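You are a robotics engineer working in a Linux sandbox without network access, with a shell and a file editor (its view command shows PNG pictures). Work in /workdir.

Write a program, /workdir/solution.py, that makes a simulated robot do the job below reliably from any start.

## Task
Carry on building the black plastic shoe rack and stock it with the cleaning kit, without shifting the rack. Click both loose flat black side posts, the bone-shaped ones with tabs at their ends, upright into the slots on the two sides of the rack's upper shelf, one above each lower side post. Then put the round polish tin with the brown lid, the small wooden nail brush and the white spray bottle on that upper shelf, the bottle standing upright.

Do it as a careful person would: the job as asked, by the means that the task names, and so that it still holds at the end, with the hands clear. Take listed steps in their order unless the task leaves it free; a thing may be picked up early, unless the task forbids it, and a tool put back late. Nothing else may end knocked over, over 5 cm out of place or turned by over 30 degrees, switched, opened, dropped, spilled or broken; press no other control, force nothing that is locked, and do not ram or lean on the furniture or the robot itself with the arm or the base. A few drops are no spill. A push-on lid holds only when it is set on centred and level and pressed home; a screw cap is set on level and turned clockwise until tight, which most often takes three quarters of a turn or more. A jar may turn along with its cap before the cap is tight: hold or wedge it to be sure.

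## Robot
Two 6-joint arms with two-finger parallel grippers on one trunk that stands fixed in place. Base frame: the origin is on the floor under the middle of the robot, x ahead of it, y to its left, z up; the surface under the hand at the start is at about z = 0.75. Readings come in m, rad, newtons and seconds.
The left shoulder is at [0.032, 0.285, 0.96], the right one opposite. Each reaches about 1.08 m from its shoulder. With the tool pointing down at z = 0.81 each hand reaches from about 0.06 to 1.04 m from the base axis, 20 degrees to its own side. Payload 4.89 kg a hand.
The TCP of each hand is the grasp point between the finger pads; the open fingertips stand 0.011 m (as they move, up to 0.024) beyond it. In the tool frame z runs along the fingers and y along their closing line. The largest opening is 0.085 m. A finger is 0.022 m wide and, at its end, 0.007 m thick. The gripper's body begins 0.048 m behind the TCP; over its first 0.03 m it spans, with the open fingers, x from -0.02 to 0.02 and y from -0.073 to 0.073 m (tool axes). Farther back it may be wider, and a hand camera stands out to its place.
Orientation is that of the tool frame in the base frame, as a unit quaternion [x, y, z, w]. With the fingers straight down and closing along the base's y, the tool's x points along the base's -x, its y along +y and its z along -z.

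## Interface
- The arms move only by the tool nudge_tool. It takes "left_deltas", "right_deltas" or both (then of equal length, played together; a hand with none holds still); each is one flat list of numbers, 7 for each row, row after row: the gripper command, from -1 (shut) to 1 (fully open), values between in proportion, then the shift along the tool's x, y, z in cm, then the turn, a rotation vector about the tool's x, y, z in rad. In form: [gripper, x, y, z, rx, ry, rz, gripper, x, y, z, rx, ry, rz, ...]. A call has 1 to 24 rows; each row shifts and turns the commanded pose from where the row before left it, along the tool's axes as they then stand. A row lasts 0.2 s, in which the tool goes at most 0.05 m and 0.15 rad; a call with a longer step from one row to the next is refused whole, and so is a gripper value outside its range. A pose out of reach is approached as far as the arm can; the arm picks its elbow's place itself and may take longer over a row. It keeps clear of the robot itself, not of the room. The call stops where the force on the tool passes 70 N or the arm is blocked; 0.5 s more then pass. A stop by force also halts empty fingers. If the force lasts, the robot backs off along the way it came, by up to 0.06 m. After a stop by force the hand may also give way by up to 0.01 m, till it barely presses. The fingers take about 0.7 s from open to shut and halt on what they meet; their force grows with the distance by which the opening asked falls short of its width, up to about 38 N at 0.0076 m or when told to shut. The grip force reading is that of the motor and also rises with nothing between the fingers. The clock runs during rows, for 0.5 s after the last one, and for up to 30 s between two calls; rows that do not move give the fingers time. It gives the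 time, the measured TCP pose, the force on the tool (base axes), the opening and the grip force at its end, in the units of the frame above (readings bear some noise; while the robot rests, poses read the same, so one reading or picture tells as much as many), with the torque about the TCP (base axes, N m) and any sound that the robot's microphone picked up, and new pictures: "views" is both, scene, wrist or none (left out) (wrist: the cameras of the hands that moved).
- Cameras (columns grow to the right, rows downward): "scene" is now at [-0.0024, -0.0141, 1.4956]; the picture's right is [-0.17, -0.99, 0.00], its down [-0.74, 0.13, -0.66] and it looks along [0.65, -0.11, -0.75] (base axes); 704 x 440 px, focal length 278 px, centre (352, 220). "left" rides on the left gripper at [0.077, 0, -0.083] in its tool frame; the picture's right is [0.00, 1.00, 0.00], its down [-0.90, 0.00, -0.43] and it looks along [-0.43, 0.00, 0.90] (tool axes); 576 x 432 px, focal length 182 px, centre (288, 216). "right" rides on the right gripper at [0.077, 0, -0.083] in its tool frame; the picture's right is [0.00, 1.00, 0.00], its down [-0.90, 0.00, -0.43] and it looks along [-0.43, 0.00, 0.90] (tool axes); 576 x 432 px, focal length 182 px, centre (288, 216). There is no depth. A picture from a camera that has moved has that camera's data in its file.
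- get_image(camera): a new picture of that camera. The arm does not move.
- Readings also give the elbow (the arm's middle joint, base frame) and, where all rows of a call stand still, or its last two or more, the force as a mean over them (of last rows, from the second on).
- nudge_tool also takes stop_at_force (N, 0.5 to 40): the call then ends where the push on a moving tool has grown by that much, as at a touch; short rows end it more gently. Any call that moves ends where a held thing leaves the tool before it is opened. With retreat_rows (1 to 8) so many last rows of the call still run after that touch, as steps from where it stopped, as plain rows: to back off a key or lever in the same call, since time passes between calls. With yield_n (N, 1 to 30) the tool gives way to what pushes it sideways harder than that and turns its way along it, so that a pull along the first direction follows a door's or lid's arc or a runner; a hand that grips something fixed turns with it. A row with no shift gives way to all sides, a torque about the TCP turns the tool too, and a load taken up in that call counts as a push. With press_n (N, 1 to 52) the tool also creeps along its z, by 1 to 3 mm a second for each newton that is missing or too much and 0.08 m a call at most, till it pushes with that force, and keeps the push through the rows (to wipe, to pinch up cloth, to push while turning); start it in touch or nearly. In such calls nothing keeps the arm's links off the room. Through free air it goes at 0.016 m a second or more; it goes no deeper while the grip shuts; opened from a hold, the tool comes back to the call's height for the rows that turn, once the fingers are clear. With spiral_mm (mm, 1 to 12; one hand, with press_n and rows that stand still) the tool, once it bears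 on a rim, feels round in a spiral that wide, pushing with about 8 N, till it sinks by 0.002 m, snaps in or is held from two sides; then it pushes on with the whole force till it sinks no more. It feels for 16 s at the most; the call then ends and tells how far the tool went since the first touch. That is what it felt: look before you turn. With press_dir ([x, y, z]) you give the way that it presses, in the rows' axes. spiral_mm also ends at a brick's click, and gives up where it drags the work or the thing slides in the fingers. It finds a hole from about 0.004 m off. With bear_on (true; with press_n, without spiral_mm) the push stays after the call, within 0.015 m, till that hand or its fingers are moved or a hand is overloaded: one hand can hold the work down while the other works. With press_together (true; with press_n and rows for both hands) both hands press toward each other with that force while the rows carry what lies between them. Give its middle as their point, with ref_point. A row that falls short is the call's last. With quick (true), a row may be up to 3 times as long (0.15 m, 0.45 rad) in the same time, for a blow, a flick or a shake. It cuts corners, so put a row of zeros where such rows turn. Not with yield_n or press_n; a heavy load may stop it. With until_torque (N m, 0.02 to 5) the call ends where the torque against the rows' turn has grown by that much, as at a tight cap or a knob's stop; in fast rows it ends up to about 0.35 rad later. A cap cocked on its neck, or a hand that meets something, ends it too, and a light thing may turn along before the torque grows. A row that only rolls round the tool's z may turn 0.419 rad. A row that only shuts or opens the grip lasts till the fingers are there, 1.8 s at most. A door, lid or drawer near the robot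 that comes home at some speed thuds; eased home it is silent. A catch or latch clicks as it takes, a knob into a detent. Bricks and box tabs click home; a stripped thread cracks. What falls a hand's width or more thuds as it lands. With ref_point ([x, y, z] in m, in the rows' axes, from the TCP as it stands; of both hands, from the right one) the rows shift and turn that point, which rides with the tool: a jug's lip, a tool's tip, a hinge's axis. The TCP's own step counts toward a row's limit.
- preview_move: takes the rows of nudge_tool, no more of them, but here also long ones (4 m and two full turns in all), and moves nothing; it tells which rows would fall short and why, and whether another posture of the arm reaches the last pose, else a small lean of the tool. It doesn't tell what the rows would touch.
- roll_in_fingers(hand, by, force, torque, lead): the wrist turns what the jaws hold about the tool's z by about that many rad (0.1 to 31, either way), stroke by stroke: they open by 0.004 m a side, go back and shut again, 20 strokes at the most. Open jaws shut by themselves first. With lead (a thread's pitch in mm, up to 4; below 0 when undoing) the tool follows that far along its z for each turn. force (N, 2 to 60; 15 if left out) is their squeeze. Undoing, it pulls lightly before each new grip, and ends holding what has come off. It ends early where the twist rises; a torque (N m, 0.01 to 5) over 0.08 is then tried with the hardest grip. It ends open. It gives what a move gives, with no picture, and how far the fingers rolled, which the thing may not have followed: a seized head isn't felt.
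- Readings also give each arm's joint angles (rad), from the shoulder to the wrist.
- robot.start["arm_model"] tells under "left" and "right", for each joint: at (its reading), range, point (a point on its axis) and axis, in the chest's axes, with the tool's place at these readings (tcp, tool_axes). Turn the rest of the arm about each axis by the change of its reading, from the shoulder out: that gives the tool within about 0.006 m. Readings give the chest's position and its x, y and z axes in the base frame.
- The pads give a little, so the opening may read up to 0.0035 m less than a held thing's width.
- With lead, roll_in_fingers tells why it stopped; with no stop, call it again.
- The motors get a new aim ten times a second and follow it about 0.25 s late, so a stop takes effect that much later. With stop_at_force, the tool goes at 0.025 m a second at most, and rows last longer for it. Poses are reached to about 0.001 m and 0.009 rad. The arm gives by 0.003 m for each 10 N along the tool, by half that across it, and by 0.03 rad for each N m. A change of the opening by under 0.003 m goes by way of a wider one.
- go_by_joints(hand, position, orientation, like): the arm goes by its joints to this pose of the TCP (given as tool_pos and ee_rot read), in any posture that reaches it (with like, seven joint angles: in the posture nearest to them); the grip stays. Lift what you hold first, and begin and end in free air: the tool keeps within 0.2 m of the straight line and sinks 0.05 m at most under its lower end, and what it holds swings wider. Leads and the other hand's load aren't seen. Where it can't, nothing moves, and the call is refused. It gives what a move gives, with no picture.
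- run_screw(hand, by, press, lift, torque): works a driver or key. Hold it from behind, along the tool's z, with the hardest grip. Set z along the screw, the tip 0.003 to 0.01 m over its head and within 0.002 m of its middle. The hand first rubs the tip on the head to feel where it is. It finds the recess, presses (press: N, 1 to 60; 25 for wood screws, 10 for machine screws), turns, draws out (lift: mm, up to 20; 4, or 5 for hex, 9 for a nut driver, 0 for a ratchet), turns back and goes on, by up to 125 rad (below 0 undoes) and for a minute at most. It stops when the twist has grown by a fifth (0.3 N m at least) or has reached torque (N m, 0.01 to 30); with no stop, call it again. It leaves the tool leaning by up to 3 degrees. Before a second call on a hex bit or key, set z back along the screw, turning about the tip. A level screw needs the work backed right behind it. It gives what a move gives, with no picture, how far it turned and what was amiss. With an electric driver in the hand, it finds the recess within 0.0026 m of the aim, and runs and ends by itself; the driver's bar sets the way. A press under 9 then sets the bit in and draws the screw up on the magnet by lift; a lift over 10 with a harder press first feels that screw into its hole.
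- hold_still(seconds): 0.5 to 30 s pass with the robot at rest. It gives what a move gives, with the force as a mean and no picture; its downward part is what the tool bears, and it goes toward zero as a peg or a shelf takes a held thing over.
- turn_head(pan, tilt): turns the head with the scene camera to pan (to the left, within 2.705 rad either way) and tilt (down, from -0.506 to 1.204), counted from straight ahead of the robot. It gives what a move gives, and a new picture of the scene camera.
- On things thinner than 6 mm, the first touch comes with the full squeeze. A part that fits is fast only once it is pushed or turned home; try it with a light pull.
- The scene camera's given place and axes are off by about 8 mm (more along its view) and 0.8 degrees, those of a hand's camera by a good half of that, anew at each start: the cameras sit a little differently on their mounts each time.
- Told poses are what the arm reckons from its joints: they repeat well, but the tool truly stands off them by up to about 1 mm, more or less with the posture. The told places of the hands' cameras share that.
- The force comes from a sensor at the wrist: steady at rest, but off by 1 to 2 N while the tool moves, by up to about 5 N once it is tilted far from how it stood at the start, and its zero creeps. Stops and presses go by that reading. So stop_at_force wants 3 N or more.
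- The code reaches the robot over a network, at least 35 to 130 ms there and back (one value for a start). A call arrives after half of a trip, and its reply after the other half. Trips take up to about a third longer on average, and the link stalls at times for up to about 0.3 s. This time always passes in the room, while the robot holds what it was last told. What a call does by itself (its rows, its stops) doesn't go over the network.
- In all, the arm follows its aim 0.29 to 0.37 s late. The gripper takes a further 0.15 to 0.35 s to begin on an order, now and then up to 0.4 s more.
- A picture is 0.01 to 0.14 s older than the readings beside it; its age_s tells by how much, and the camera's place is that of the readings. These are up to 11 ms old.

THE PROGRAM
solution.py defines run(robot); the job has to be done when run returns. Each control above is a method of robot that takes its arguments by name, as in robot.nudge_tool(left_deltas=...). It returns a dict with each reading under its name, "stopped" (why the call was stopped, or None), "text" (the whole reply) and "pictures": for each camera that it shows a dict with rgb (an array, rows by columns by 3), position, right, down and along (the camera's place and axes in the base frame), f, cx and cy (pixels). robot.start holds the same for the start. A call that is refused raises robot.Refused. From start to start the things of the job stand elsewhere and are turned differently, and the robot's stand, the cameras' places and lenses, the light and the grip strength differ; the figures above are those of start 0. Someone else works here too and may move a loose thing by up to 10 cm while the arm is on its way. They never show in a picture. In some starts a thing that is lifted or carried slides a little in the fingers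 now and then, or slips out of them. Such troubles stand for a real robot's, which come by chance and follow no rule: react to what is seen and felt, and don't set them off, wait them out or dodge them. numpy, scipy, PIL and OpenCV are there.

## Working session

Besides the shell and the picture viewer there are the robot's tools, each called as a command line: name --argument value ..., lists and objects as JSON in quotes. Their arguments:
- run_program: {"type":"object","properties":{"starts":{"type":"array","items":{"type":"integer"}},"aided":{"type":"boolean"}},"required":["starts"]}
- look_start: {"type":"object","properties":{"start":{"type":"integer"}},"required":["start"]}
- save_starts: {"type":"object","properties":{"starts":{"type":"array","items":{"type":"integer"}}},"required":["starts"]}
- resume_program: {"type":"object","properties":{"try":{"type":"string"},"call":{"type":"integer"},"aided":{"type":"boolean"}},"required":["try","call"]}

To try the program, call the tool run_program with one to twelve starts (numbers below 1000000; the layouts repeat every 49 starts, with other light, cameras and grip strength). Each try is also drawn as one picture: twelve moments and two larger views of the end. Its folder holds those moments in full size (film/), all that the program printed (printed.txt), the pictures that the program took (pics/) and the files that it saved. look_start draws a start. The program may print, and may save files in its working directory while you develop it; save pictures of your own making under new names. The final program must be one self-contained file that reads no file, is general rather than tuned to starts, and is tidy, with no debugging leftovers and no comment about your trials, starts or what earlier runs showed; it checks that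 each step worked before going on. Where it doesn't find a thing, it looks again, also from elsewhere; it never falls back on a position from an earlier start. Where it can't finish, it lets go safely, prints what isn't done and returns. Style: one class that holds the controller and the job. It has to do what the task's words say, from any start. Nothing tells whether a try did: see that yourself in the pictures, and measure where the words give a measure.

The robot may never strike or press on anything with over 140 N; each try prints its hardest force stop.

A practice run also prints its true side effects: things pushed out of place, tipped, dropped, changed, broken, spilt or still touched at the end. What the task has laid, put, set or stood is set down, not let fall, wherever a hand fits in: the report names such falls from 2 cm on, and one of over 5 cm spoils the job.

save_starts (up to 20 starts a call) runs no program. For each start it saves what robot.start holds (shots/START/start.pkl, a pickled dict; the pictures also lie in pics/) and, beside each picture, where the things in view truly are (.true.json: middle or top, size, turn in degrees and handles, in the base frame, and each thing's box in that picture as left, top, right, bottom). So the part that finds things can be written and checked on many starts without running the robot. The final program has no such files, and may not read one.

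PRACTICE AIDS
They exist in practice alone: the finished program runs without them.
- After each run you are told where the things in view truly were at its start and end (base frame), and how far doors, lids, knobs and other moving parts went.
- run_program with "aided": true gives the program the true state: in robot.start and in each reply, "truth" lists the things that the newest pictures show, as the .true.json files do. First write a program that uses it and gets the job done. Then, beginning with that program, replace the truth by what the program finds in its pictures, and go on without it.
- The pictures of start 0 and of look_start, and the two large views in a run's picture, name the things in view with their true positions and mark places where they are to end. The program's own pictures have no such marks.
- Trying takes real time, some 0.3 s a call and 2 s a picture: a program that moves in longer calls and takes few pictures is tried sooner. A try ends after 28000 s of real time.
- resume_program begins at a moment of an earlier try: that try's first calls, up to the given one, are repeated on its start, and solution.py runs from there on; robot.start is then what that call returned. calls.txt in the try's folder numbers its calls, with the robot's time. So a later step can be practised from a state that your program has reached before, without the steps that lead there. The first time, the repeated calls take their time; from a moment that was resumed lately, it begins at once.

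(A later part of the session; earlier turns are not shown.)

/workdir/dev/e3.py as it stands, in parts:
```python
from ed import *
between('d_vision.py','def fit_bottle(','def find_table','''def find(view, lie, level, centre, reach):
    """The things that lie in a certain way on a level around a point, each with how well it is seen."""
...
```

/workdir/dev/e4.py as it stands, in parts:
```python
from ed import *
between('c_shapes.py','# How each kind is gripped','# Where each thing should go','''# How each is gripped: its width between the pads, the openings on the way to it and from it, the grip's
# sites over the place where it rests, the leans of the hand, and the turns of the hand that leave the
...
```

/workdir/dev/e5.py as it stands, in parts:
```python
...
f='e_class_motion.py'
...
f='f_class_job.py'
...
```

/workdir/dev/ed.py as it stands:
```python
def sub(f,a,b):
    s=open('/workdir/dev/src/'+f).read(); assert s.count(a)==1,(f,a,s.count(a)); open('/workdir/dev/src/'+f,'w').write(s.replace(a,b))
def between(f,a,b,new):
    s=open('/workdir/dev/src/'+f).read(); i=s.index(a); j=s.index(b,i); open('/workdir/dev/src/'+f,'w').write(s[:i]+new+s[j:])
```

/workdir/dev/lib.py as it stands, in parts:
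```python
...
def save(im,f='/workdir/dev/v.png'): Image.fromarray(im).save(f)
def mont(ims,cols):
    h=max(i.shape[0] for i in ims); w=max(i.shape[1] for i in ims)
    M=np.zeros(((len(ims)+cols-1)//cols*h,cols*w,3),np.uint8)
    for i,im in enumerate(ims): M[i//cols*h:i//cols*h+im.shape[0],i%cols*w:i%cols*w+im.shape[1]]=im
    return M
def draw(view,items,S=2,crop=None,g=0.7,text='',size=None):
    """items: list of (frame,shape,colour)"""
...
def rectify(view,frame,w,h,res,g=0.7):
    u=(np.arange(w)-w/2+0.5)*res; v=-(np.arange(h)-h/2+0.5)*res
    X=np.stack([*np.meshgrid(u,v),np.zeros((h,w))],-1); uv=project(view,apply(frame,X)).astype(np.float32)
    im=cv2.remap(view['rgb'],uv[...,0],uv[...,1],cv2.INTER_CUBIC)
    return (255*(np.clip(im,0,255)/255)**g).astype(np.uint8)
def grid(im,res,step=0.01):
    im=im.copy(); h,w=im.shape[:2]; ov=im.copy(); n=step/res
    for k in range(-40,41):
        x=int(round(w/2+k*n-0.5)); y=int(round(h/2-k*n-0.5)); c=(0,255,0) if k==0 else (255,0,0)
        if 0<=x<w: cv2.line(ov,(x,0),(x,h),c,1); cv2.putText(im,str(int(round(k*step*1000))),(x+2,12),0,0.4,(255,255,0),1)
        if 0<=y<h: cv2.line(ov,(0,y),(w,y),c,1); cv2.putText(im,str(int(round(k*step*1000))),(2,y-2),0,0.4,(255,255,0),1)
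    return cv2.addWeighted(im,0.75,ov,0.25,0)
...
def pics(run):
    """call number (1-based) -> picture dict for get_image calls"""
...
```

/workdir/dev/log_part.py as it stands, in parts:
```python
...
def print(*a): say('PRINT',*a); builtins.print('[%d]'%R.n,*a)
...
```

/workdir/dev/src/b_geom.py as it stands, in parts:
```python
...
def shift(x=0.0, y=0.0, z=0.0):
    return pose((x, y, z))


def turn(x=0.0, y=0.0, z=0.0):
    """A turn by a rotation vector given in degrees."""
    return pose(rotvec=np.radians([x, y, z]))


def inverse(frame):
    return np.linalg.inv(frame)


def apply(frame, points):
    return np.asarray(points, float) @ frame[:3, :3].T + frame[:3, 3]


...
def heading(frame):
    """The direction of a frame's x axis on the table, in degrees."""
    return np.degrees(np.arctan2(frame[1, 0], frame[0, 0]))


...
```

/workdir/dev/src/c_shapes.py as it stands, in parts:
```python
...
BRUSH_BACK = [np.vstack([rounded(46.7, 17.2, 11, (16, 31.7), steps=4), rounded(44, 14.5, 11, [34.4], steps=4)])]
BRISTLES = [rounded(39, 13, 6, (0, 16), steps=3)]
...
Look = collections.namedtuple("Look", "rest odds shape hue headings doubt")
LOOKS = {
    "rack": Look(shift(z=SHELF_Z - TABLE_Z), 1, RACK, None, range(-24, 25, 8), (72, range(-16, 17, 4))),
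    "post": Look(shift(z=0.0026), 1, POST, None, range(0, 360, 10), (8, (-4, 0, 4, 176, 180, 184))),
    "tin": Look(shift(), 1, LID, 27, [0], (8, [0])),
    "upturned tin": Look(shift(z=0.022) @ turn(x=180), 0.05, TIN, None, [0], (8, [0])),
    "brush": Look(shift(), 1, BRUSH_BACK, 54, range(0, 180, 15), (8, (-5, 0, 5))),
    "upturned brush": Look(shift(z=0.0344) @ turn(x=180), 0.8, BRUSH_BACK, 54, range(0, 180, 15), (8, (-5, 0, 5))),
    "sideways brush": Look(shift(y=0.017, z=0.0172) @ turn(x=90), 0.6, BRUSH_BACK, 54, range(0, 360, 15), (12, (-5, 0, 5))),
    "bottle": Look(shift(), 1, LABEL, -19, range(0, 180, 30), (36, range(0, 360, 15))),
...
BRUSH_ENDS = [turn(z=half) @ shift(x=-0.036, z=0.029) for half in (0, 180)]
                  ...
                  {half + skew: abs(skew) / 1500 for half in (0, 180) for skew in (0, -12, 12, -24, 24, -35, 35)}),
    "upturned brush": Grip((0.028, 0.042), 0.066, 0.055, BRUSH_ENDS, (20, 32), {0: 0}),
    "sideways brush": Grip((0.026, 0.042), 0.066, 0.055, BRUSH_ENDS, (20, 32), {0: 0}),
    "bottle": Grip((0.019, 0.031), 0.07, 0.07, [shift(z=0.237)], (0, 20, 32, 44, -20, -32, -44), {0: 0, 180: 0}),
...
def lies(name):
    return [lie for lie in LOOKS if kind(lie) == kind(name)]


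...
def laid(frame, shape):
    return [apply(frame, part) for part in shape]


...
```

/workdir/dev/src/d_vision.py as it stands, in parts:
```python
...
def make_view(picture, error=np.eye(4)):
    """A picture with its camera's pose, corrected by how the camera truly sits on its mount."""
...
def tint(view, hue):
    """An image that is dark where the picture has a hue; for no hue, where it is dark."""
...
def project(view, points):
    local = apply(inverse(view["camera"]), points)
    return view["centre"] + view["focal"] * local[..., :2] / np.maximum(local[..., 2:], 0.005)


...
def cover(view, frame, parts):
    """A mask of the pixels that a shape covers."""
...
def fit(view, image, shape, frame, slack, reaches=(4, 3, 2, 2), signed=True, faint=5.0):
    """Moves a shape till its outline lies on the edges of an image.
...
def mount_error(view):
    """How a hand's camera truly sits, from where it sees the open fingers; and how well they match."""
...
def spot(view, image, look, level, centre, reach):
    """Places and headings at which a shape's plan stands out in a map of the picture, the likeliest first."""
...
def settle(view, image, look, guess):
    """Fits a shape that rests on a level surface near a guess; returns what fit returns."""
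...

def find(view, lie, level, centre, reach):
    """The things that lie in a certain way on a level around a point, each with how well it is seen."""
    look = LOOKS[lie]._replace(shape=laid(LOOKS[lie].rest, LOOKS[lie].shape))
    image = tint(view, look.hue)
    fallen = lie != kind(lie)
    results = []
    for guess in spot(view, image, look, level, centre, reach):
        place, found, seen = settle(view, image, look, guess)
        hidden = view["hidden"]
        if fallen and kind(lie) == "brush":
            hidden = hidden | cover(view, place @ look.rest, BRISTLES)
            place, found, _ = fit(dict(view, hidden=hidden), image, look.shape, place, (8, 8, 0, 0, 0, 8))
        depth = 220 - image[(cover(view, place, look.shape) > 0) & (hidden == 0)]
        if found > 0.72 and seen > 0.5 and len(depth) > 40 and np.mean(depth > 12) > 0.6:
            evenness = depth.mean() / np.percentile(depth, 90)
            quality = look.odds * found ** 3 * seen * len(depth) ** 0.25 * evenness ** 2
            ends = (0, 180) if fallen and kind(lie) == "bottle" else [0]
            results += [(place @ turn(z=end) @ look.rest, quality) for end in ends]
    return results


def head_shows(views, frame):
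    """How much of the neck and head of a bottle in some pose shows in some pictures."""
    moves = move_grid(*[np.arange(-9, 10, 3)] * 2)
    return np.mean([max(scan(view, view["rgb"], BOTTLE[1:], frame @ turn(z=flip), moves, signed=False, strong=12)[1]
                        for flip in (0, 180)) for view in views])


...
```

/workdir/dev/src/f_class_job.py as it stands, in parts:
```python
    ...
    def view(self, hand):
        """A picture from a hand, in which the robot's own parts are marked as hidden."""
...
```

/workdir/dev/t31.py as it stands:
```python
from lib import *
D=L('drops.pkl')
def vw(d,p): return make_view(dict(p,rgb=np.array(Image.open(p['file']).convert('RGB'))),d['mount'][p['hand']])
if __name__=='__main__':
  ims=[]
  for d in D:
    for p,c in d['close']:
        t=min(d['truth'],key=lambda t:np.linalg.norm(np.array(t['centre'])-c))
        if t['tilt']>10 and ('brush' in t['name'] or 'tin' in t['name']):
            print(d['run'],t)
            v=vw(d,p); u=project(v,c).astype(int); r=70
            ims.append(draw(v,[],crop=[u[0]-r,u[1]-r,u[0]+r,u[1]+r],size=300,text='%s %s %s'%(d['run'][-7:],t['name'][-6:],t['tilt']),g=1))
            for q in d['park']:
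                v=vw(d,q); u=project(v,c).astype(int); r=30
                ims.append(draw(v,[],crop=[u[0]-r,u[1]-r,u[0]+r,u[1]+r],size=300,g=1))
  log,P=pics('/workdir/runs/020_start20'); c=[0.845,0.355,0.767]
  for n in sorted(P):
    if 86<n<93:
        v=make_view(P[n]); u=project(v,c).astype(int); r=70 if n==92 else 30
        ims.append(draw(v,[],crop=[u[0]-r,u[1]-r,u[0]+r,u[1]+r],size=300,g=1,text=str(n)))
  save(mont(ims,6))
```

```bash
cd /workdir; for s in 48 1; do echo == $s; grep -v "feel False\|changed by as much" runs/021_start$s/trace.txt | sed 's/; the commanded pose is now the measured one//; s/ cal \[.*//' | cut -c1-150; done
```

```text
== 48
[4 7s] survey rack(792.9 -127.0 915.0 | 1.8) tin(620.5 319.2 750.0 | -0.2) brush(973.6 280.8 750.0 | 101.6) bottle(533.0 -203.6 750.0 | -178.5) left p
[6 7s] survey
[6 7s] grasp tin ('left', 'tin', 12, 0)
[8 25s] close tin (620.2 320.3 750.0 | 1.5) [0.0, 0.9, 0.0, 0.0, 0.0, 1.8]
[13 35s] PRINT there is no free path for the left hand
[17 52s] DROP tin (693.0 127.0 879.0 | -128.5 up -1.00 0.00 -0.09)
[18 54s] PRINT emulated slip
[24 64s] survey tin(667.7 96.8 750.0 | 0.2)
[24 64s] grasp tin ('right', 'tin', 0, -120)
[27 82s] close tin (666.0 98.2 750.0 | -1.5) [-1.7, 1.5, 0.0, 0.0, 0.0, -1.7]
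[35 108s] feel True [-0.3, -0.6, -12.3] (720.0 -171.4 915.3 | 61.8)
[35 108s] let go (720.0 -171.4 915.3 | 61.8) open 0.0775 [0.3, -0.1, 0.8]
[39 114s] close tin (720.4 -172.0 915.0 | 0.3) [-0.1, -1.2, 0.0, 0.0, 0.0, -61.6]
[42 118s] survey
[42 118s] grasp brush None
[42 118s] grasp brush None
[44 144s] close brush (971.4 282.6 750.0 | 100.6) [3.6, 1.8, 0.0, 0.0, 0.0, 0.4]
[45 148s] feel True [-0.8, 0.1, -5.7] 
[49 155s] survey
[49 155s] grasp brush None
[49 155s] grasp brush None
[51 181s] close brush (971.8 282.3 750.0 | 100.6) [1.4, 1.8, 0.0, 0.0, 0.0, -1.0]
[57 197s] survey brush(969.8 253.3 750.0 | 116.6)
[57 197s] grasp brush ('left', 'brush', 24, -145)
[59 209s] close brush (967.1 255.1 750.0 | 115.8) [2.8, 1.6, 0.0, 0.0, 0.0, -0.8]
[68 236s]    !  None heard: thud
[68 236s] DROP brush (773.0 167.0 929.3 | 112.6 up 0.00 -0.82 0.57)
[69 238s] PRINT emulated slip
[75 248s] survey brush(820.8 315.2 767.2 | 69.1 up 0.00 1.00 0.00)
[75 248s] grasp brush ('left', 'sideways brush', 20, 0)
[77 264s] close brush (864.9 301.6 767.2 | -111.6 up 0.00 1.00 0.00) [3.0, 0.0, 46.0, -0.0, 179.2, 0.0]
[77 264s] grasp brush ('left', 'sideways brush', 20, 0)
[79 267s] PRINT the brush is not where it was
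[84 276s] survey brush(837.7 308.5 750.0 | 70.4)
[84 276s] grasp brush ('left', 'brush', 12, 0)
[86 293s] close brush (864.3 299.4 767.2 | -111.2 up 0.00 1.00 0.00) [0.3, -28.1, 17.2, 1.7, 126.5, 126.5]
[86 293s] grasp brush ('left', 'sideways brush', 20, 0)
[88 296s] close brush (818.3 318.1 767.2 | 69.0 up 0.00 1.00 0.00) [-0.8, 0.0, 49.6, -0.0, -179.9, -0.0]
[88 296s] grasp brush ('left', 'sideways brush', 20, 0)
[90 299s] close brush (864.5 299.8 767.2 | -111.4 up 0.00 1.00 0.00) [-0.5, 0.0, 49.7, 0.0, 179.7, 0.0]
[90 299s] grasp brush ('left', 'sideways brush', 20, 0)
[92 302s] close brush (864.8 300.1 767.2 | -111.1 up 0.00 1.00 0.00) [-0.3, 0.0, -0.2, 0.0, 0.3, 0.0]
[97 314s] pass over sideways brush open 0.0340
[106 344s] let go (470.2 -89.1 1134.1 | 78.1 up 0.15 0.63 0.76) open 0.0340 [2.9, 0.5, -3.1]
[110 356s] passed open 0.0359
[113 371s] feel True [-5.0, 1.2, -16.9] (780.1 -80.9 920.6 | -58.0)
[114 373s] feel True [-4.2, 1.0, -15.1] (779.9 -81.0 918.7 | -58.2)
[114 373s] let go (779.9 -81.0 918.7 | -58.2) open 0.0359 [-0.6, -0.4, -0.2]
[118 379s] close brush (780.5 -81.3 949.4 | -58.1 up 0.00 -0.00 -1.00) [-0.4, 1.4, 34.4, -180.0, -0.1, 0.0]
[118 379s] PRINT the brush has fallen over
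[123 387s] survey
[123 387s] grasp brush ('left', 'upturned brush', 20, 0)
[125 400s] close brush (781.8 -81.3 949.4 | 122.0 up 0.00 0.00 -1.00) [-1.7, 0.5, 0.0, 0.0, -0.0, 2.3]
[130 411s] pass over upturned brush open 0.0359
[139 442s] let go (549.4 58.4 1128.1 | 61.2 up 0.82 -0.13 0.56) open 0.0359 [7.4, -0.4, 2.5]
[144 456s] passed open 0.0355
[147 472s] feel True [-2.6, 0.5, -10.5] (779.3 -81.2 913.8 | -58.1)
[147 472s] let go (779.3 -81.2 913.8 | -58.1) open 0.0355 [-0.3, -0.3, 0.8]
[151 477s] close brush (779.5 -81.4 915.0 | -58.1) [-0.8, 0.5, 0.0, 0.0, 0.0, 0.1]
[154 483s] survey
[154 483s] grasp bottle ('right', 'bottle', 20, 180)
[156 493s] bottlefit 0.77 1.00
[156 493s] close bottle (530.7 -201.6 750.0 | -178.1) [2.3, 0.6, 0.0, 0.0, 0.0, 1.3]
[164 515s] DROP bottle (773.0 -433.0 801.8 | -111.4 up 0.00 0.35 0.94)
[165 517s] PRINT emulated slip
[171 527s] survey bottle(760.3 -425.1 750.0 | -106.7)
[171 527s] grasp bottle ('right', 'bottle', 20, 180)
[173 536s] bottlefit 0.85 1.00
[173 536s] close bottle (758.9 -425.4 750.0 | -108.3) [0.7, -1.2, 0.0, 0.0, 0.0, -1.6]
[180 557s]    !  stopped in row 15 (right hand): the held thing left the tool heard: thud
[180 557s] PRINT the bottle slipped out of the fingers
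[185 564s] survey bottle(699.0 224.3 775.0 | -128.9 up 0.00 -1.00 0.00)
[185 564s] grasp bottle None
[185 564s] PRINT there is no room to grip the bottle
[187 564s] survey
[187 564s] grasp bottle ('left', 'flat bottle', 30, 0)
[189 581s] bottlefit 0.43 0.86
[189 581s] PRINT the bottle is not where it was
[194 588s] survey bottle(626.2 277.6 775.0 | -133.8 up 0.00 -1.00 0.00)
[194 588s] grasp bottle ('left', 'flat bottle', 30, 0)
[196 599s] bottlefit 0.69 0.79
[196 599s] close bottle (623.4 279.2 775.0 | -133.5 up 0.00 -1.00 0.00) [0.8, 0.0, -3.1, 0.0, -0.3, 0.0]
[204 626s] feel True [-8.7, 0.2, -5.5] (493.2 -72.5 748.3 | 150.0)
[204 626s] let go (493.2 -72.5 748.3 | 150.0) open 0.0821 [4.5, 0.7, -0.5]
[210 637s] survey
[210 637s] grasp bottle ('right', 'bottle', 20, 0)
[212 651s] bottlefit 0.82 1.00
[212 651s] close bottle (492.9 -73.5 750.0 | -30.1) [-0.6, 0.1, 0.0, 0.0, 0.0, -0.1]
[220 676s] feel True [5.5, 0.1, -15.0] (843.6 -171.2 919.0 | -148.5)
[220 676s] let go (843.6 -171.2 919.0 | -148.5) open 0.0249 [-0.8, -0.5, -1.6]
[224 682s] bottlefit 0.90 1.00
[224 682s] close bottle (845.6 -169.5 915.0 | -148.3) [-1.5, -0.1, 0.0, 0.0, 0.0, -0.1]
[226 691s] PRINT both posts are clicked in and the kit is on the shelf
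== 1
[4 7s] survey rack(839.4 -81.0 915.0 | 1.9) tin(670.3 369.8 750.0 | -0.1) brush(931.0 249.1 750.0 | 30.7) bottle(489.2 25.1 750.0 | -135.4) left post(
[6 7s] survey
[6 7s] grasp tin ('left', 'tin', 12, 0)
[8 24s] close tin (670.5 369.9 750.0 | 0.2) [0.0, 0.1, 0.0, 0.0, 0.0, -0.1]
[13 34s] PRINT there is no free path for the left hand
[14 40s] PRINT there is no free path for the left hand
[18 57s] feel True [-4.3, 0.1, -18.3] (766.3 -125.3 921.8 | 2.0)
[19 58s] feel True [-4.3, 0.2, -18.2] (766.3 -125.2 921.7 | 2.0)
[20 60s] feel True [-4.2, 0.2, -18.2] (766.2 -125.2 921.7 | 2.0)
[20 60s] let go (766.2 -125.2 921.7 | 2.0) open 0.0775 [0.1, 0.2, 0.8]
[24 65s] close tin (766.5 -125.0 915.0 | 1.0) [0.8, 0.4, 0.0, 0.0, 0.0, -0.9]
[27 70s] survey
[27 70s] grasp brush ('left', 'brush', 12, 0)
[29 84s] close brush (930.2 250.2 750.0 | 33.0) [-1.0, 1.6, 0.0, 0.0, 0.0, 2.1]
[38 113s]    !  None heard: thud, thud
[38 113s] DROP brush (742.7 177.8 932.9 | 171.3 up 0.00 0.98 0.20)
[39 114s] PRINT emulated slip
[45 127s] survey brush(676.4 70.8 767.2 | -18.1 up 0.00 1.00 0.00)
[45 127s] grasp brush None
[45 127s] grasp brush ('left', 'sideways brush', 20, 0)
[45 127s] grasp bottle ('left', 'bottle', 0, 0)
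[47 145s] bottlefit 0.80 1.00
[47 145s] close bottle (488.4 22.4 750.0 | -135.7) [3.3, 0.8, 0.0, 0.0, 0.0, -0.0]
[53 163s]    !  stopped in row 24 (left hand): the held thing left the tool heard: thud
[53 163s] PRINT the bottle slipped out of the fingers
[58 169s] survey brush(656.4 26.0 767.2 | 161.3 up 0.00 1.00 0.00) bottle(693.9 150.3 750.0 | -58.2)
[58 169s] grasp brush ('left', 'sideways brush', 20, 0)
[60 186s] close brush (673.7 73.5 767.2 | -19.2 up 0.00 1.00 0.00) [-1.2, -0.0, 50.6, -0.0, 179.5, 0.0]
[60 186s] grasp brush ('left', 'sideways brush', 20, 0)
[62 188s] close brush (673.2 74.1 767.2 | -18.9 up 0.00 1.00 0.00) [-0.6, 0.0, -0.4, 0.0, 0.3, 0.0]
[67 199s] pass over sideways brush open 0.0341
[75 226s] let go (594.5 74.6 1126.8 | -66.8 up -0.12 0.80 0.59) open 0.0341 [3.5, 0.5, -0.3]
[79 236s] passed open 0.0365
[83 254s] feel True [-5.9, 0.9, -14.7] (827.0 -36.4 918.8 | 121.9)
[83 254s] let go (827.0 -36.4 918.8 | 121.9) open 0.0360 [0.8, -0.7, 1.9]
[87 260s] close brush (824.2 -34.1 949.4 | -58.3 up 0.00 -0.00 -1.00) [2.9, 0.3, 34.4, -0.3, -180.0, 0.0]
[87 260s] PRINT the brush has fallen over
[92 268s] survey
[92 268s] grasp brush None
[92 268s] grasp brush ('left', 'upturned brush', 20, 0)
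[92 268s] grasp bottle ('left', 'bottle', 0, 0)
[94 288s] bottlefit 0.71 1.00
[94 288s] close bottle (698.6 154.1 750.0 | -57.5) [-0.1, 5.8, 0.0, 0.0, 0.0, -0.4]
[101 308s] feel True [0.5, -0.2, -22.3] (822.7 216.7 760.3 | -0.1)
[102 309s] feel True [0.4, -0.2, -22.3] (822.8 216.7 760.3 | -0.1)
[103 310s] feel True [0.4, -0.2, -22.3] (822.8 216.7 760.3 | -0.1)
[103 310s] let go (822.8 216.7 760.3 | -0.1) open 0.0247 [-0.2, -0.5, -1.9]
[109 320s] survey
[109 320s] grasp brush ('left', 'upturned brush', 20, 0)
[111 337s] close brush (825.9 -34.3 949.4 | 121.9 up 0.00 0.00 -1.00) [0.3, 7.8, 0.0, 0.0, 0.0, -0.9]
[116 348s] pass over upturned brush open 0.0360
[126 379s] let go (523.8 -73.3 1146.6 | 91.3 up -0.58 0.40 -0.71) open 0.0360 [2.5, 1.2, -4.8]
[130 389s] passed open 0.0355
[133 405s] feel True [-3.7, 0.9, -10.6] (826.6 -35.9 914.2 | -57.9)
[133 405s] let go (826.6 -35.9 914.2 | -57.9) open 0.0355 [0.8, -0.6, 1.5]
[137 411s] close brush (826.3 -36.8 915.0 | -58.3) [0.6, 0.1, 0.0, 0.0, 0.0, -0.2]
[140 417s] survey
[140 417s] grasp bottle ('right', 'bottle', 44, 180)
[142 430s] bottlefit 0.83 1.00
[142 430s] close bottle (819.4 215.6 750.0 | 179.7) [8.3, -1.0, 0.0, 0.0, 0.0, -0.6]
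[150 454s] DROP bottle (942.7 -342.2 844.4 | 122.0 up 0.00 -0.45 0.89)
[151 456s] PRINT emulated slip
[157 465s] survey bottle(931.1 -346.8 750.0 | -48.3)
[157 465s] grasp bottle ('right', 'bottle', 32, 0)
[159 476s] bottlefit 0.75 1.00
[159 476s] close bottle (932.1 -348.5 750.0 | -50.8) [2.0, -0.4, 0.0, 0.0, 0.0, -2.5]
[164 487s] PRINT the bottle slipped out of the fingers
[169 495s] survey
[169 495s] grasp bottle ('right', 'bottle', 32, 0)
[171 506s] bottlefit 0.86 1.00
[171 506s] close bottle (928.0 -343.4 750.0 | -50.0) [-4.9, 0.8, 0.0, 0.0, 0.0, -0.2]
[177 520s]    !  stopped in row 9 (right hand): the held thing left the tool
[177 520s] PRINT the bottle slipped out of the fingers
[182 527s] survey bottle(901.6 -329.3 775.0 | -59.5 up 0.00 -1.00 0.00)
[182 527s] grasp bottle None
[182 527s] PRINT there is no room to grip the bottle
[184 527s] survey
[184 527s] grasp bottle None
[184 527s] PRINT there is no room to grip the bottle
[186 527s] survey
[186 527s] grasp bottle None
[186 527s] PRINT there is no room to grip the bottle
[188 527s] survey
[188 527s] grasp bottle None
[188 527s] PRINT there is no room to grip the bottle
[190 527s] survey
[190 527s] grasp bottle None
[190 527s] PRINT there is no room to grip the bottle
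[192 527s] survey
[192 527s] grasp bottle None
[192 527s] PRINT there is no room to grip the bottle
[194 527s] survey
[194 527s] grasp bottle None
[194 527s] PRINT there is no room to grip the bottle
[196 527s] survey
[196 527s] grasp bottle None
[196 527s] PRINT there is no room to grip the bottle
[198 527s] survey
[198 527s] grasp bottle None
[198 527s] PRINT there is no room to grip the bottle
[198 527s] PRINT not done: bottle
```

```bash
cd /workdir/dev; cat > t39.py <<'E'
from t31 import *
cases=[]
for d in D:
    for t in d['truth']:
        if 'brush' in t['name'] and t['centre'][2]<.8:
            for p in [p for p,c in d['close'] if np.linalg.norm(np.array(c)-t['centre'])<.01]: cases.append((d['run'][-7:],t['tilt'],t['centre'],vw(d,p)))
for run,tilt,c,ns in (('020_start20',180,[0.845,0.355,0.767],(89,92)),('021_start48',77,[.848,.305,.767],(74,77,79,83,86,88,90)),('021_start1',77,[.668,.057,.767],(44,57,58,60,62)),('021_start1',180,[.826,-.035,.932],(87,91,111)),('021_start1',0,[.826,-.035,.932],(137,139))):
    log,P=pics('/workdir/runs/'+run); M={P[n]['hand']:mount_error(make_view(P[n]))[0] for n in sorted(P)[:2]}
    for n in ns: cases.append((run[-7:]+' %d'%n,tilt,c,make_view(P[n],M[P[n]['hand']])))
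if __name__=='__main__':
  ims=[]
  for name,tilt,c,v in cases:
    out=[]
    for lie in lies('brush'):
      for F,q in find(v,lie,c[2]-.017,c,.1):
        e=np.linalg.norm(apply(F,[0,0,.017])-c)
        if e<.04:
            b=(cover(v,F,BRISTLES)>0)
            if apply(inverse(F),v['camera'][:3,3])[2]>0.016: b&=~(cover(v,F,BRUSH_BACK)>0)
            tex=np.abs(v['grey']-cv2.GaussianBlur(v['grey'],(0,0),1.5))
            out.append('%s e%2.0f q%.2f t%.1f(%d)'%(lie[:4],e*1e3,q,np.median(tex[b]),b.sum()))
            if tilt==77 and lie[0]=='s': ims.append(draw(v,[(F,BRUSH_BACK,(255,0,0)),(F,BRISTLES,(0,0,255))],crop='auto',size=200,text=name[-3:]+out[-1][4:],g=1))
    if tilt==77 and not out: u=project(v,c).astype(int); ims.append(draw(v,[],crop=[u[0]-70,u[1]-70,u[0]+70,u[1]+70],size=200,text=name,g=1))
    print(name,'%3d'%tilt,'d%.2f'%np.linalg.norm(v['camera'][:3,3]-c),*out,sep=' | ')
  save(mont(ims,7))
E
python3 t39.py 2>&1 | grep -v Warn
```

```text
  return _methods._mean(a, axis=axis, dtype=dtype,
  ret = ret.dtype.type(ret / rcount)
_start0 |  77 | d0.20 | side e 1 q1.28 t4.7(1750)
_start1 |   0 | d0.20 | brus e 0 q3.95 t4.7(74)
start10 |   0 | d0.21 | brus e 2 q4.15 t5.0(315) | side e 4 q1.25 t2.8(1913)
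_start2 |   0 | d0.21 | brus e 1 q3.76 t4.5(206) | side e 3 q1.84 t2.9(1739)
_start4 |   0 | d0.22 | brus e 1 q5.44 tnan(0) | uptu e 3 q1.78 t1.7(1827) | side e 3 q1.71 t2.0(837)
_start5 |   0 | d0.21 | brus e 1 q4.21 t5.1(82) | side e 2 q1.41 t2.1(1619)
_start6 |   0 | d0.21 | brus e 1 q3.49 t9.6(93) | side e 2 q2.01 t2.4(1661)
_start7 | 180 | d0.21 | brus e 3 q1.03 tnan(0) | uptu e 1 q2.51 t9.4(1894)
_start8 |   0 | d0.20 | brus e 1 q4.40 t5.5(230) | side e 3 q1.48 t3.3(1899)
_start9 |   0 | d0.22 | brus e 1 q5.01 tnan(0) | uptu e 3 q1.65 t2.1(1784) | side e 3 q1.18 t3.0(735)
start20 89 | 180 | d0.66 | brus e11 q1.01 t17.3(56) | uptu e 6 q0.72 t7.9(236) | side e16 q0.35 t15.3(246)
start20 92 | 180 | d0.19 | uptu e 1 q1.17 t7.8(1617)
start48 74 |  77 | d0.66 | brus e12 q0.45 t5.2(57) | side e12 q0.85 t10.8(234)
start48 77 |  77 | d0.21 | side e 2 q1.39 t1.4(869)
start48 79 |  77 | d0.21 | side e15 q1.33 t6.2(880)
start48 83 |  77 | d0.66 | brus e11 q0.51 t6.1(58)
start48 86 |  77 | d0.18 | side e15 q2.19 t4.7(1284)
start48 88 |  77 | d0.21 | side e 2 q2.03 t1.6(970)
start48 90 |  77 | d0.21 | side e 2 q1.32 t1.5(867)
_start1 44 |  77 | d0.67 | brus e 7 q0.54 t11.2(26) | uptu e18 q0.60 t10.4(190) | side e 4 q0.91 t13.0(169)
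_start1 57 |  77 | d0.67 | uptu e20 q0.40 t9.4(181) | side e 4 q0.78 t13.2(178)
_start1 58 |  77 | d0.75 | brus e17 q0.64 t11.1(50) | uptu e 3 q0.62 t13.9(190) | side e 5 q0.44 t5.6(33)
_start1 60 |  77 | d0.21 | side e 3 q1.56 t1.3(851)
_start1 62 |  77 | d0.21 | side e 1 q2.20 t1.5(958)
_start1 87 | 180 | d0.19 | brus e10 q1.03 t1.6(26) | uptu e 2 q1.59 t11.3(1831)
_start1 91 | 180 | d0.72 | side e 9 q0.28 t16.7(61)
_start1 111 | 180 | d0.21 | brus e13 q0.99 t1.7(96) | uptu e 1 q2.01 t7.3(1474)
_start1 137 |   0 | d0.19 | brus e 2 q3.06 t12.0(72)
_start1 139 |   0 | d0.72
```

View /workdir/dev/v.png

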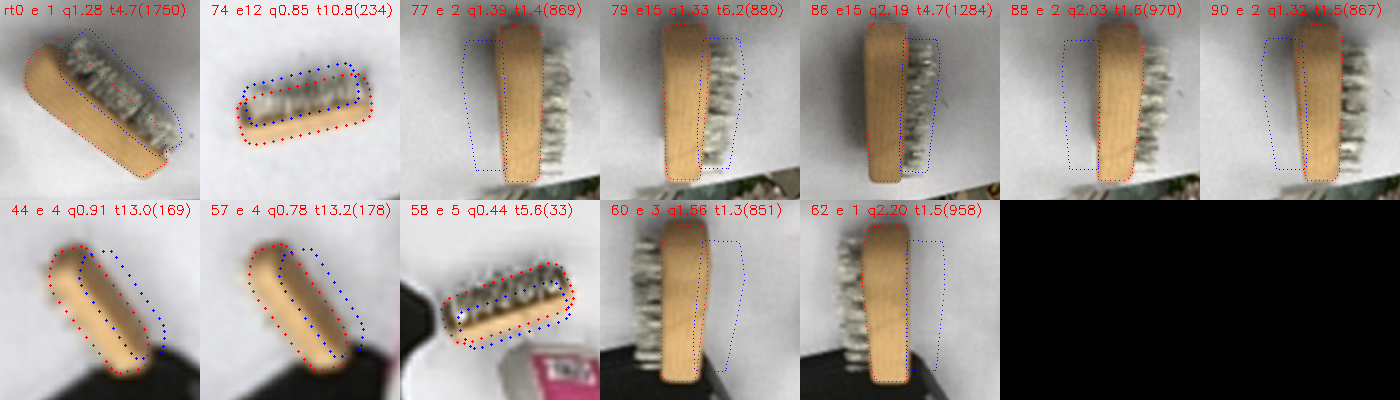

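```bash
cd /workdir/dev; cat > e6.py <<'E'
from ed import *
between('d_vision.py','def find(view','def head_shows','''def roughness(view, mask):
    """How much fine texture a part of a picture has."""
    return np.median(np.abs(view["grey"] - cv2.GaussianBlur(view["grey"], (0, 0), 1.5))[mask > 0]) if mask.any() else 0.0


def find(view, lie, level, centre, reach):
    """The things that lie in a certain way on a level around a point, each with how well it is seen."""
    look = LOOKS[lie]._replace(shape=laid(LOOKS[lie].rest, LOOKS[lie].shape))
    image = tint(view, look.hue)
    fits = [settle(view, image, look, guess) for guess in spot(view, image, look, level, centre, reach)]
    results = []
    for (place, found, seen), end in itertools.product(fits, (0, 180) if abs(look.rest[2, 2]) < 0.5 else [0]):
        place, hidden, odds = place @ turn(z=end), view["hidden"], look.odds
        if lie in ("upturned brush", "sideways brush"):
            bristles = cover(view, place @ look.rest, BRISTLES)
            hidden, odds = hidden | bristles, odds * min(roughness(view, bristles) / 4, 1.4)
            place, found, _ = fit(dict(view, hidden=hidden), image, look.shape, place, (8, 8, 0, 0, 0, 8))
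        depth = 220 - image[(cover(view, place, look.shape) > 0) & (hidden == 0)]
        if found > 0.72 and seen > 0.5 and len(depth) > 40 and np.mean(depth > 12) > 0.6:
            evenness = depth.mean() / np.percentile(depth, 90)
            results.append((place @ look.rest, odds * found ** 3 * seen * len(depth) ** 0.25 * evenness ** 2))
    return results


''')
sub('c_shapes.py','''Look(shift(y=0.017, z=0.0172) @ turn(x=90), 0.6, BRUSH_BACK, 54, range(0, 360, 15), (12, (-5, 0, 5)))''','''Look(shift(y=0.0252, z=0.0172) @ turn(x=90), 0.7, BRUSH_BACK, 54, range(0, 180, 15), (8, (-5, 0, 5)))''')
sub('c_shapes.py','''0.055, BRUSH_ENDS, (20, 32), {0: 0}),
    "bottle"''','''0.055, shift(y=0.008) @ BRUSH_ENDS, (20, 32), {0: 0}),
    "bottle"''')
E
python3 e6.py; cat > t40.py <<'E'
from t39 import *
import lib
_f=lib.fit; last=[]
def ff(*a,**k): r=_f(*a,**k); last.append(round(r[1],2)); return r
lib.fit=ff
for tl in (90,80):
  LOOKS['sideways brush']=LOOKS['sideways brush']._replace(rest=shift(z=.0172)@turn(x=tl)@shift(z=-.0252))
  for name,tilt,c,v in cases:
    out=[]
    if tl==80 and tilt!=77: continue
    for lie in lies('brush'):
      last.clear()
      for F,q in find(v,lie,c[2]-.017,c,.06):
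        out.append((q,'%s h%4.0f q%.2f'%(lie[:4],heading(F),q)))
    print(name,'%3d'%tilt,'d%.2f'%np.linalg.norm(v['camera'][:3,3]-c),*[o[1] for o in sorted(out)[::-1]],last if tilt==77 else '',sep=' | ')
E
python3 t40.py
```

```text
_start0 |  77 | d0.20 | side h  34 q1.81 | [0.56, 0.82, 0.39]
_start1 |   0 | d0.20 | brus h  47 q3.95 | side h-134 q1.55 | 
start10 |   0 | d0.21 | brus h  87 q4.16 | side h  87 q0.98 | 
_start2 |   0 | d0.21 | brus h 160 q3.66 | side h 160 q1.53 | 
_start4 |   0 | d0.22 | brus h 133 q5.44 | side h -47 q0.86 | uptu h 133 q0.77 | 
_start5 |   0 | d0.21 | brus h  85 q4.22 | side h  85 q0.86 | 
_start6 |   0 | d0.21 | brus h  -7 q3.49 | side h  -7 q1.45 | 
_start7 | 180 | d0.21 | uptu h  50 q3.53 | brus h  50 q0.99 | 
_start8 |   0 | d0.20 | brus h  30 q4.40 | side h  31 q1.42 | 
_start9 |   0 | d0.22 | brus h  11 q5.01 | side h  11 q0.94 | uptu h  11 q0.88 | 
start20 89 | 180 | d0.66 | uptu h  74 q1.02 | brus h  76 q1.01 | side h-106 q0.82 | side h  76 q0.56 | side h   1 q0.50 | 
start20 92 | 180 | d0.19 | uptu h  76 q1.82 | 
start48 74 |  77 | d0.66 | side h  70 q1.36 | brus h  69 q0.42 | [0.78, 0.23, 0.99, 0.72, 0.21, 0.25]
start48 77 |  77 | d0.21 | side h  69 q2.88 | side h-111 q0.67 | [0.94, 0.15, 0.08, 0.97, 0.91, 0.37, 0.1, 0.1, 0.07]
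start48 79 |  77 | d0.21 | [0.65, 0.15, 0.07, 0.65, 0.54, 0.3, 0.16, 0.09, 0.07]
start48 83 |  77 | d0.66 | side h  70 q1.35 | brus h  71 q0.51 | [0.82, 0.99, 0.67]
start48 86 |  77 | d0.18 | side h  69 q2.68 | side h-111 q1.08 | [0.9, 0.15, 0.04, 0.94, 0.99, 0.1, 0.25, 0.02, 0.07]
start48 88 |  77 | d0.21 | [0.68, 0.15, 0.14, 0.65, 0.62, 0.31, 0.16, 0.14, 0.13]
start48 90 |  77 | d0.21 | [0.68, 0.14, 0.09, 0.51, 0.59, 0.14, 0.17, 0.11, 0.05]
_start1 44 |  77 | d0.67 | side h -19 q1.77 | side h 161 q1.35 | uptu h 156 q0.83 | brus h 154 q0.60 | [0.97, 1.0, 1.0]
_start1 57 |  77 | d0.67 | side h -20 q1.39 | side h 160 q1.22 | uptu h 156 q0.56 | [0.92, 0.96, 0.92]
_start1 58 |  77 | d0.75 | side h 162 q1.46 | uptu h 163 q0.87 | side h -18 q0.64 | brus h 163 q0.64 | [0.96, 1.0, 0.95]
_start1 60 |  77 | d0.21 | [0.64, 0.58, 0.68]
_start1 62 |  77 | d0.21 | [0.67, 0.61, 0.48]
_start1 87 | 180 | d0.19 | uptu h 122 q2.32 | brus h 122 q1.03 | 
_start1 91 | 180 | d0.72 | side h -60 q0.48 | 
_start1 111 | 180 | d0.21 | uptu h 122 q2.70 | brus h 122 q0.99 | 
_start1 137 |   0 | d0.19 | brus h 122 q2.48 | side h -58 q0.59 | 
_start1 139 |   0 | d0.72 | brus h 121 q1.25 | 
_start0 |  77 | d0.20 | side h  34 q2.74 | [0.64, 0.89, 0.4]
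start48 74 |  77 | d0.66 | side h  70 q1.53 | brus h  69 q0.42 | [0.83, 0.17, 0.99, 0.67, 0.18, 0.38]
start48 77 |  77 | d0.21 | side h  68 q2.30 | side h-110 q0.48 | [0.85, 0.31, 0.05, 0.93, 0.82, 0.44, 0.16, 0.04, 0.08]
start48 79 |  77 | d0.21 | [0.47, 0.18, 0.08, 0.58, 0.64, 0.23, 0.15, 0.13, 0.06]
start48 83 |  77 | d0.66 | side h  69 q1.59 | brus h  71 q0.51 | [0.75, 0.21, 1.0, 0.7, 0.26, 0.16]
start48 86 |  77 | d0.18 | side h  68 q1.82 | side h-110 q0.57 | [0.84, 0.12, 0.09, 0.92, 0.81, 0.11, 0.21, 0.07, 0.11]
start48 88 |  77 | d0.21 | [0.46, 0.19, 0.15, 0.61, 0.64, 0.27, 0.23, 0.13, 0.15]
start48 90 |  77 | d0.21 | side h  67 q2.48 | side h-110 q0.48 | [0.83, 0.16, 0.07, 0.95, 0.83, 0.29, 0.17, 0.07, 0.05]
_start1 44 |  77 | d0.67 | side h -21 q1.95 | side h 161 q1.18 | uptu h 156 q0.83 | brus h 154 q0.60 | [0.97, 0.96, 1.0]
_start1 57 |  77 | d0.67 | side h -21 q1.71 | side h 161 q0.95 | uptu h 156 q0.56 | [0.89, 0.92, 0.95]
_start1 58 |  77 | d0.75 | side h 162 q1.49 | uptu h 163 q0.87 | brus h 163 q0.64 | side h -18 q0.63 | [0.97, 1.0, 0.95]
_start1 60 |  77 | d0.21 | [0.71, 0.65, 0.61]
_start1 62 |  77 | d0.21 | [0.43, 0.66, 0.7]
```

```bash
cd /workdir/dev; cat > t41.py <<'E'
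from t39 import *
ims=[]
for name,tilt,c,v in cases:
    if tilt!=77 or np.linalg.norm(v['camera'][:3,3]-c)>.3: continue
    lie='sideways brush'; look=LOOKS[lie]._replace(shape=laid(LOOKS[lie].rest, LOOKS[lie].shape)); im=tint(v,54)
    g=spot(v,im,look,.75,c,.06)[0]; f,fo,s=settle(v,im,look,g)
    a=draw(v,[(g,look.shape,(0,255,0)),(f,look.shape,(255,0,0))],crop='auto',size=240,text='%s %.2f'%(name[-3:],fo),g=1)
    r=rectify(v,f@shift(z=.03)@turn(z=90),240,240,.0005,1)
    ims.append(np.vstack([a,grid(r,.0005)]))
save(mont(ims,8))
E
python3 t41.py
```

```text
(no output)
```

View /workdir/dev/v.png

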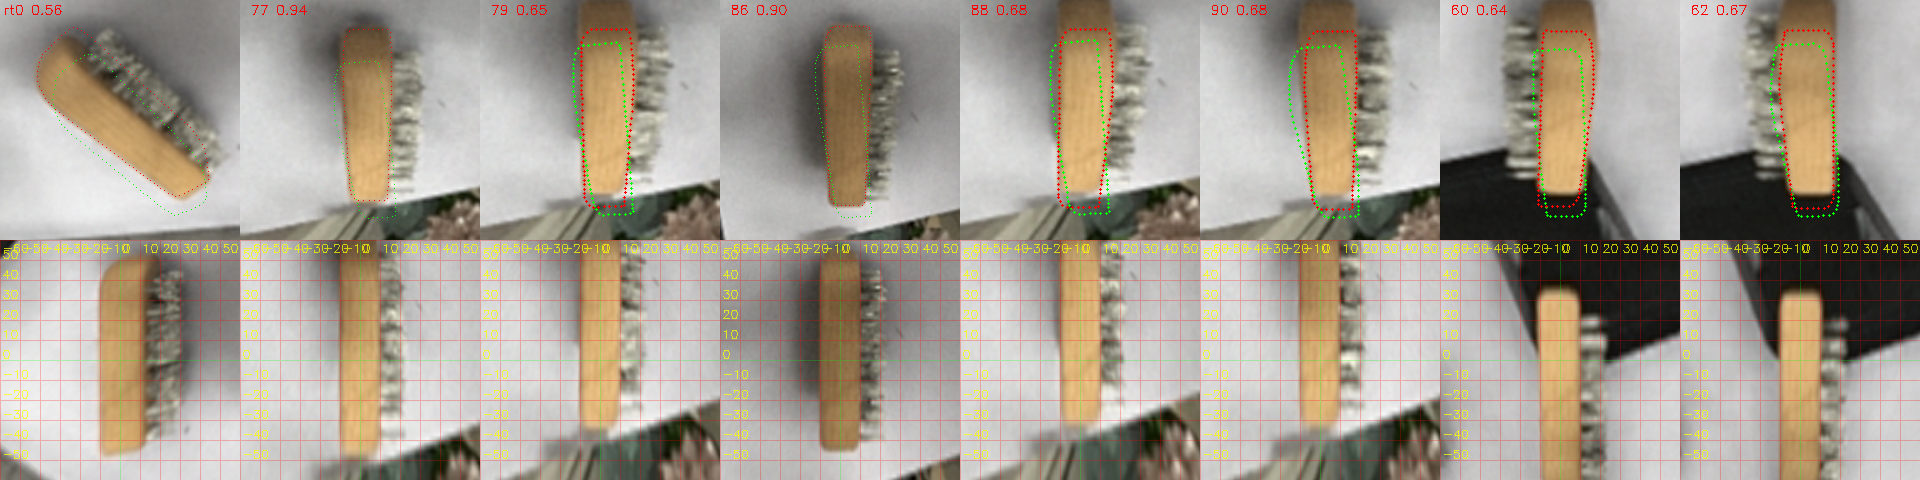

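```bash
cd /workdir/dev; cat > e7.py <<'E'
from ed import *
sub('c_shapes.py','0.7, BRUSH_BACK, 54, range(0, 180, 15), (8, (-5, 0, 5)))','0.7, BRUSH_BACK, 54, range(0, 180, 15), (27, (-5, 0, 5)))')
sub('c_shapes.py','0.8, BRUSH_BACK, 54, range(0, 180, 15), (8, (-5, 0, 5)))','0.8, BRUSH_BACK, 54, range(0, 180, 15), (18, (-5, 0, 5)))')
E
python3 e7.py; sed -i 's/for tl in (90,80)/for tl in (90,84)/; s/if tl==80/if tl!=90/' t40.py; python3 t40.py | cut -c1-150 | grep -v '|   0 |'
```

```text
_start0 |  77 | d0.20 | side h  34 q1.81 | [0.55, 0.82, 0.39]
_start7 | 180 | d0.21 | uptu h  50 q3.52 | brus h  50 q0.99 | 
start20 89 | 180 | d0.66 | uptu h  74 q1.03 | brus h  76 q1.01 | side h-106 q0.79 | side h  76 q0.57 | 
start20 92 | 180 | d0.19 | uptu h  76 q1.66 | 
start48 74 |  77 | d0.66 | side h  70 q1.39 | brus h  69 q0.42 | [0.78, 0.22, 0.99, 0.71, 0.23, 0.34]
start48 77 |  77 | d0.21 | side h  69 q2.87 | side h-111 q0.66 | [0.97, 0.32, 0.17, 0.97, 0.91, 0.39, 0.14, 0.23, 0.07]
start48 79 |  77 | d0.21 | side h  69 q2.19 | side h-111 q0.65 | [0.97, 0.32, 0.24, 0.9, 0.89, 0.38, 0.16, 0.32, 0.07]
start48 83 |  77 | d0.66 | side h  70 q1.33 | brus h  71 q0.51 | [0.82, 0.99, 0.7]
start48 86 |  77 | d0.18 | side h  69 q2.67 | side h-111 q1.08 | [0.9, 0.16, 0.21, 0.94, 0.99, 0.08, 0.25, 0.3, 0.09]
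start48 88 |  77 | d0.21 | side h  69 q3.35 | side h-111 q0.90 | [0.99, 0.29, 0.2, 1.0, 0.97, 0.38, 0.19, 0.28, 0.1]
start48 90 |  77 | d0.21 | side h  69 q2.88 | side h-111 q0.95 | [0.94, 0.32, 0.28, 0.97, 1.0, 0.42, 0.18, 0.37, 0.08]
_start1 44 |  77 | d0.67 | side h -19 q1.82 | side h 160 q1.34 | uptu h 156 q0.83 | brus h 154 q0.60 | [0.97, 1.0, 1.0]
_start1 57 |  77 | d0.67 | side h 160 q1.44 | side h -20 q1.35 | uptu h 156 q0.56 | [0.94, 1.0, 0.92]
_start1 58 |  77 | d0.75 | side h 162 q1.47 | uptu h 164 q0.76 | side h -18 q0.64 | brus h 163 q0.64 | [0.96, 1.0, 0.95]
_start1 60 |  77 | d0.21 | side h 161 q2.65 | side h -19 q0.68 | [0.97, 0.88, 0.88]
_start1 62 |  77 | d0.21 | side h 161 q3.16 | side h -19 q0.98 | [0.97, 0.97, 0.98]
_start1 87 | 180 | d0.19 | uptu h 122 q2.41 | brus h 122 q1.03 | 
_start1 91 | 180 | d0.72 | side h -61 q0.51 | 
_start1 111 | 180 | d0.21 | uptu h 122 q2.71 | brus h 122 q0.99 | 
_start0 |  77 | d0.20 | side h  34 q2.10 | [0.58, 0.83, 0.31]
start48 74 |  77 | d0.66 | side h  70 q1.47 | brus h  69 q0.42 | [0.79, 0.26, 0.99, 0.68, 0.28, 0.35]
start48 77 |  77 | d0.21 | side h  68 q2.29 | side h-110 q0.65 | [0.95, 0.28, 0.18, 0.91, 0.91, 0.38, 0.16, 0.25, 0.06]
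start48 79 |  77 | d0.21 | side h  69 q1.42 | side h-111 q0.50 | [0.89, 0.28, 0.24, 0.83, 0.83, 0.38, 0.13, 0.31, 0.08]
start48 83 |  77 | d0.66 | side h  70 q1.48 | brus h  71 q0.51 | [0.78, 0.29, 1.0, 0.71, 0.28, 0.42]
start48 86 |  77 | d0.18 | side h  68 q2.12 | side h-111 q0.95 | [0.94, 0.28, 0.93, 0.96, 0.14, 0.37]
start48 88 |  77 | d0.21 | side h  69 q1.67 | side h-111 q0.53 | [0.9, 0.24, 0.2, 0.84, 0.83, 0.35, 0.21, 0.28, 0.11]
start48 90 |  77 | d0.21 | side h  69 q2.51 | side h-110 q0.70 | [0.96, 0.28, 0.27, 0.94, 0.93, 0.35, 0.14, 0.39, 0.09]
_start1 44 |  77 | d0.67 | side h -20 q1.86 | side h 161 q1.38 | uptu h 156 q0.83 | brus h 154 q0.60 | [0.97, 1.0, 1.0]
_start1 57 |  77 | d0.67 | side h -21 q1.46 | side h 160 q1.17 | uptu h 156 q0.56 | [0.92, 0.96, 0.91]
_start1 58 |  77 | d0.75 | side h 162 q1.48 | uptu h 164 q0.76 | brus h 163 q0.64 | side h -18 q0.62 | [0.97, 1.0, 0.95]
_start1 60 |  77 | d0.21 | side h 162 q2.11 | side h -20 q0.57 | [0.87, 0.83, 0.85]
_start1 62 |  77 | d0.21 | side h -19 q0.58 | [0.82, 0.61, 0.85]
```

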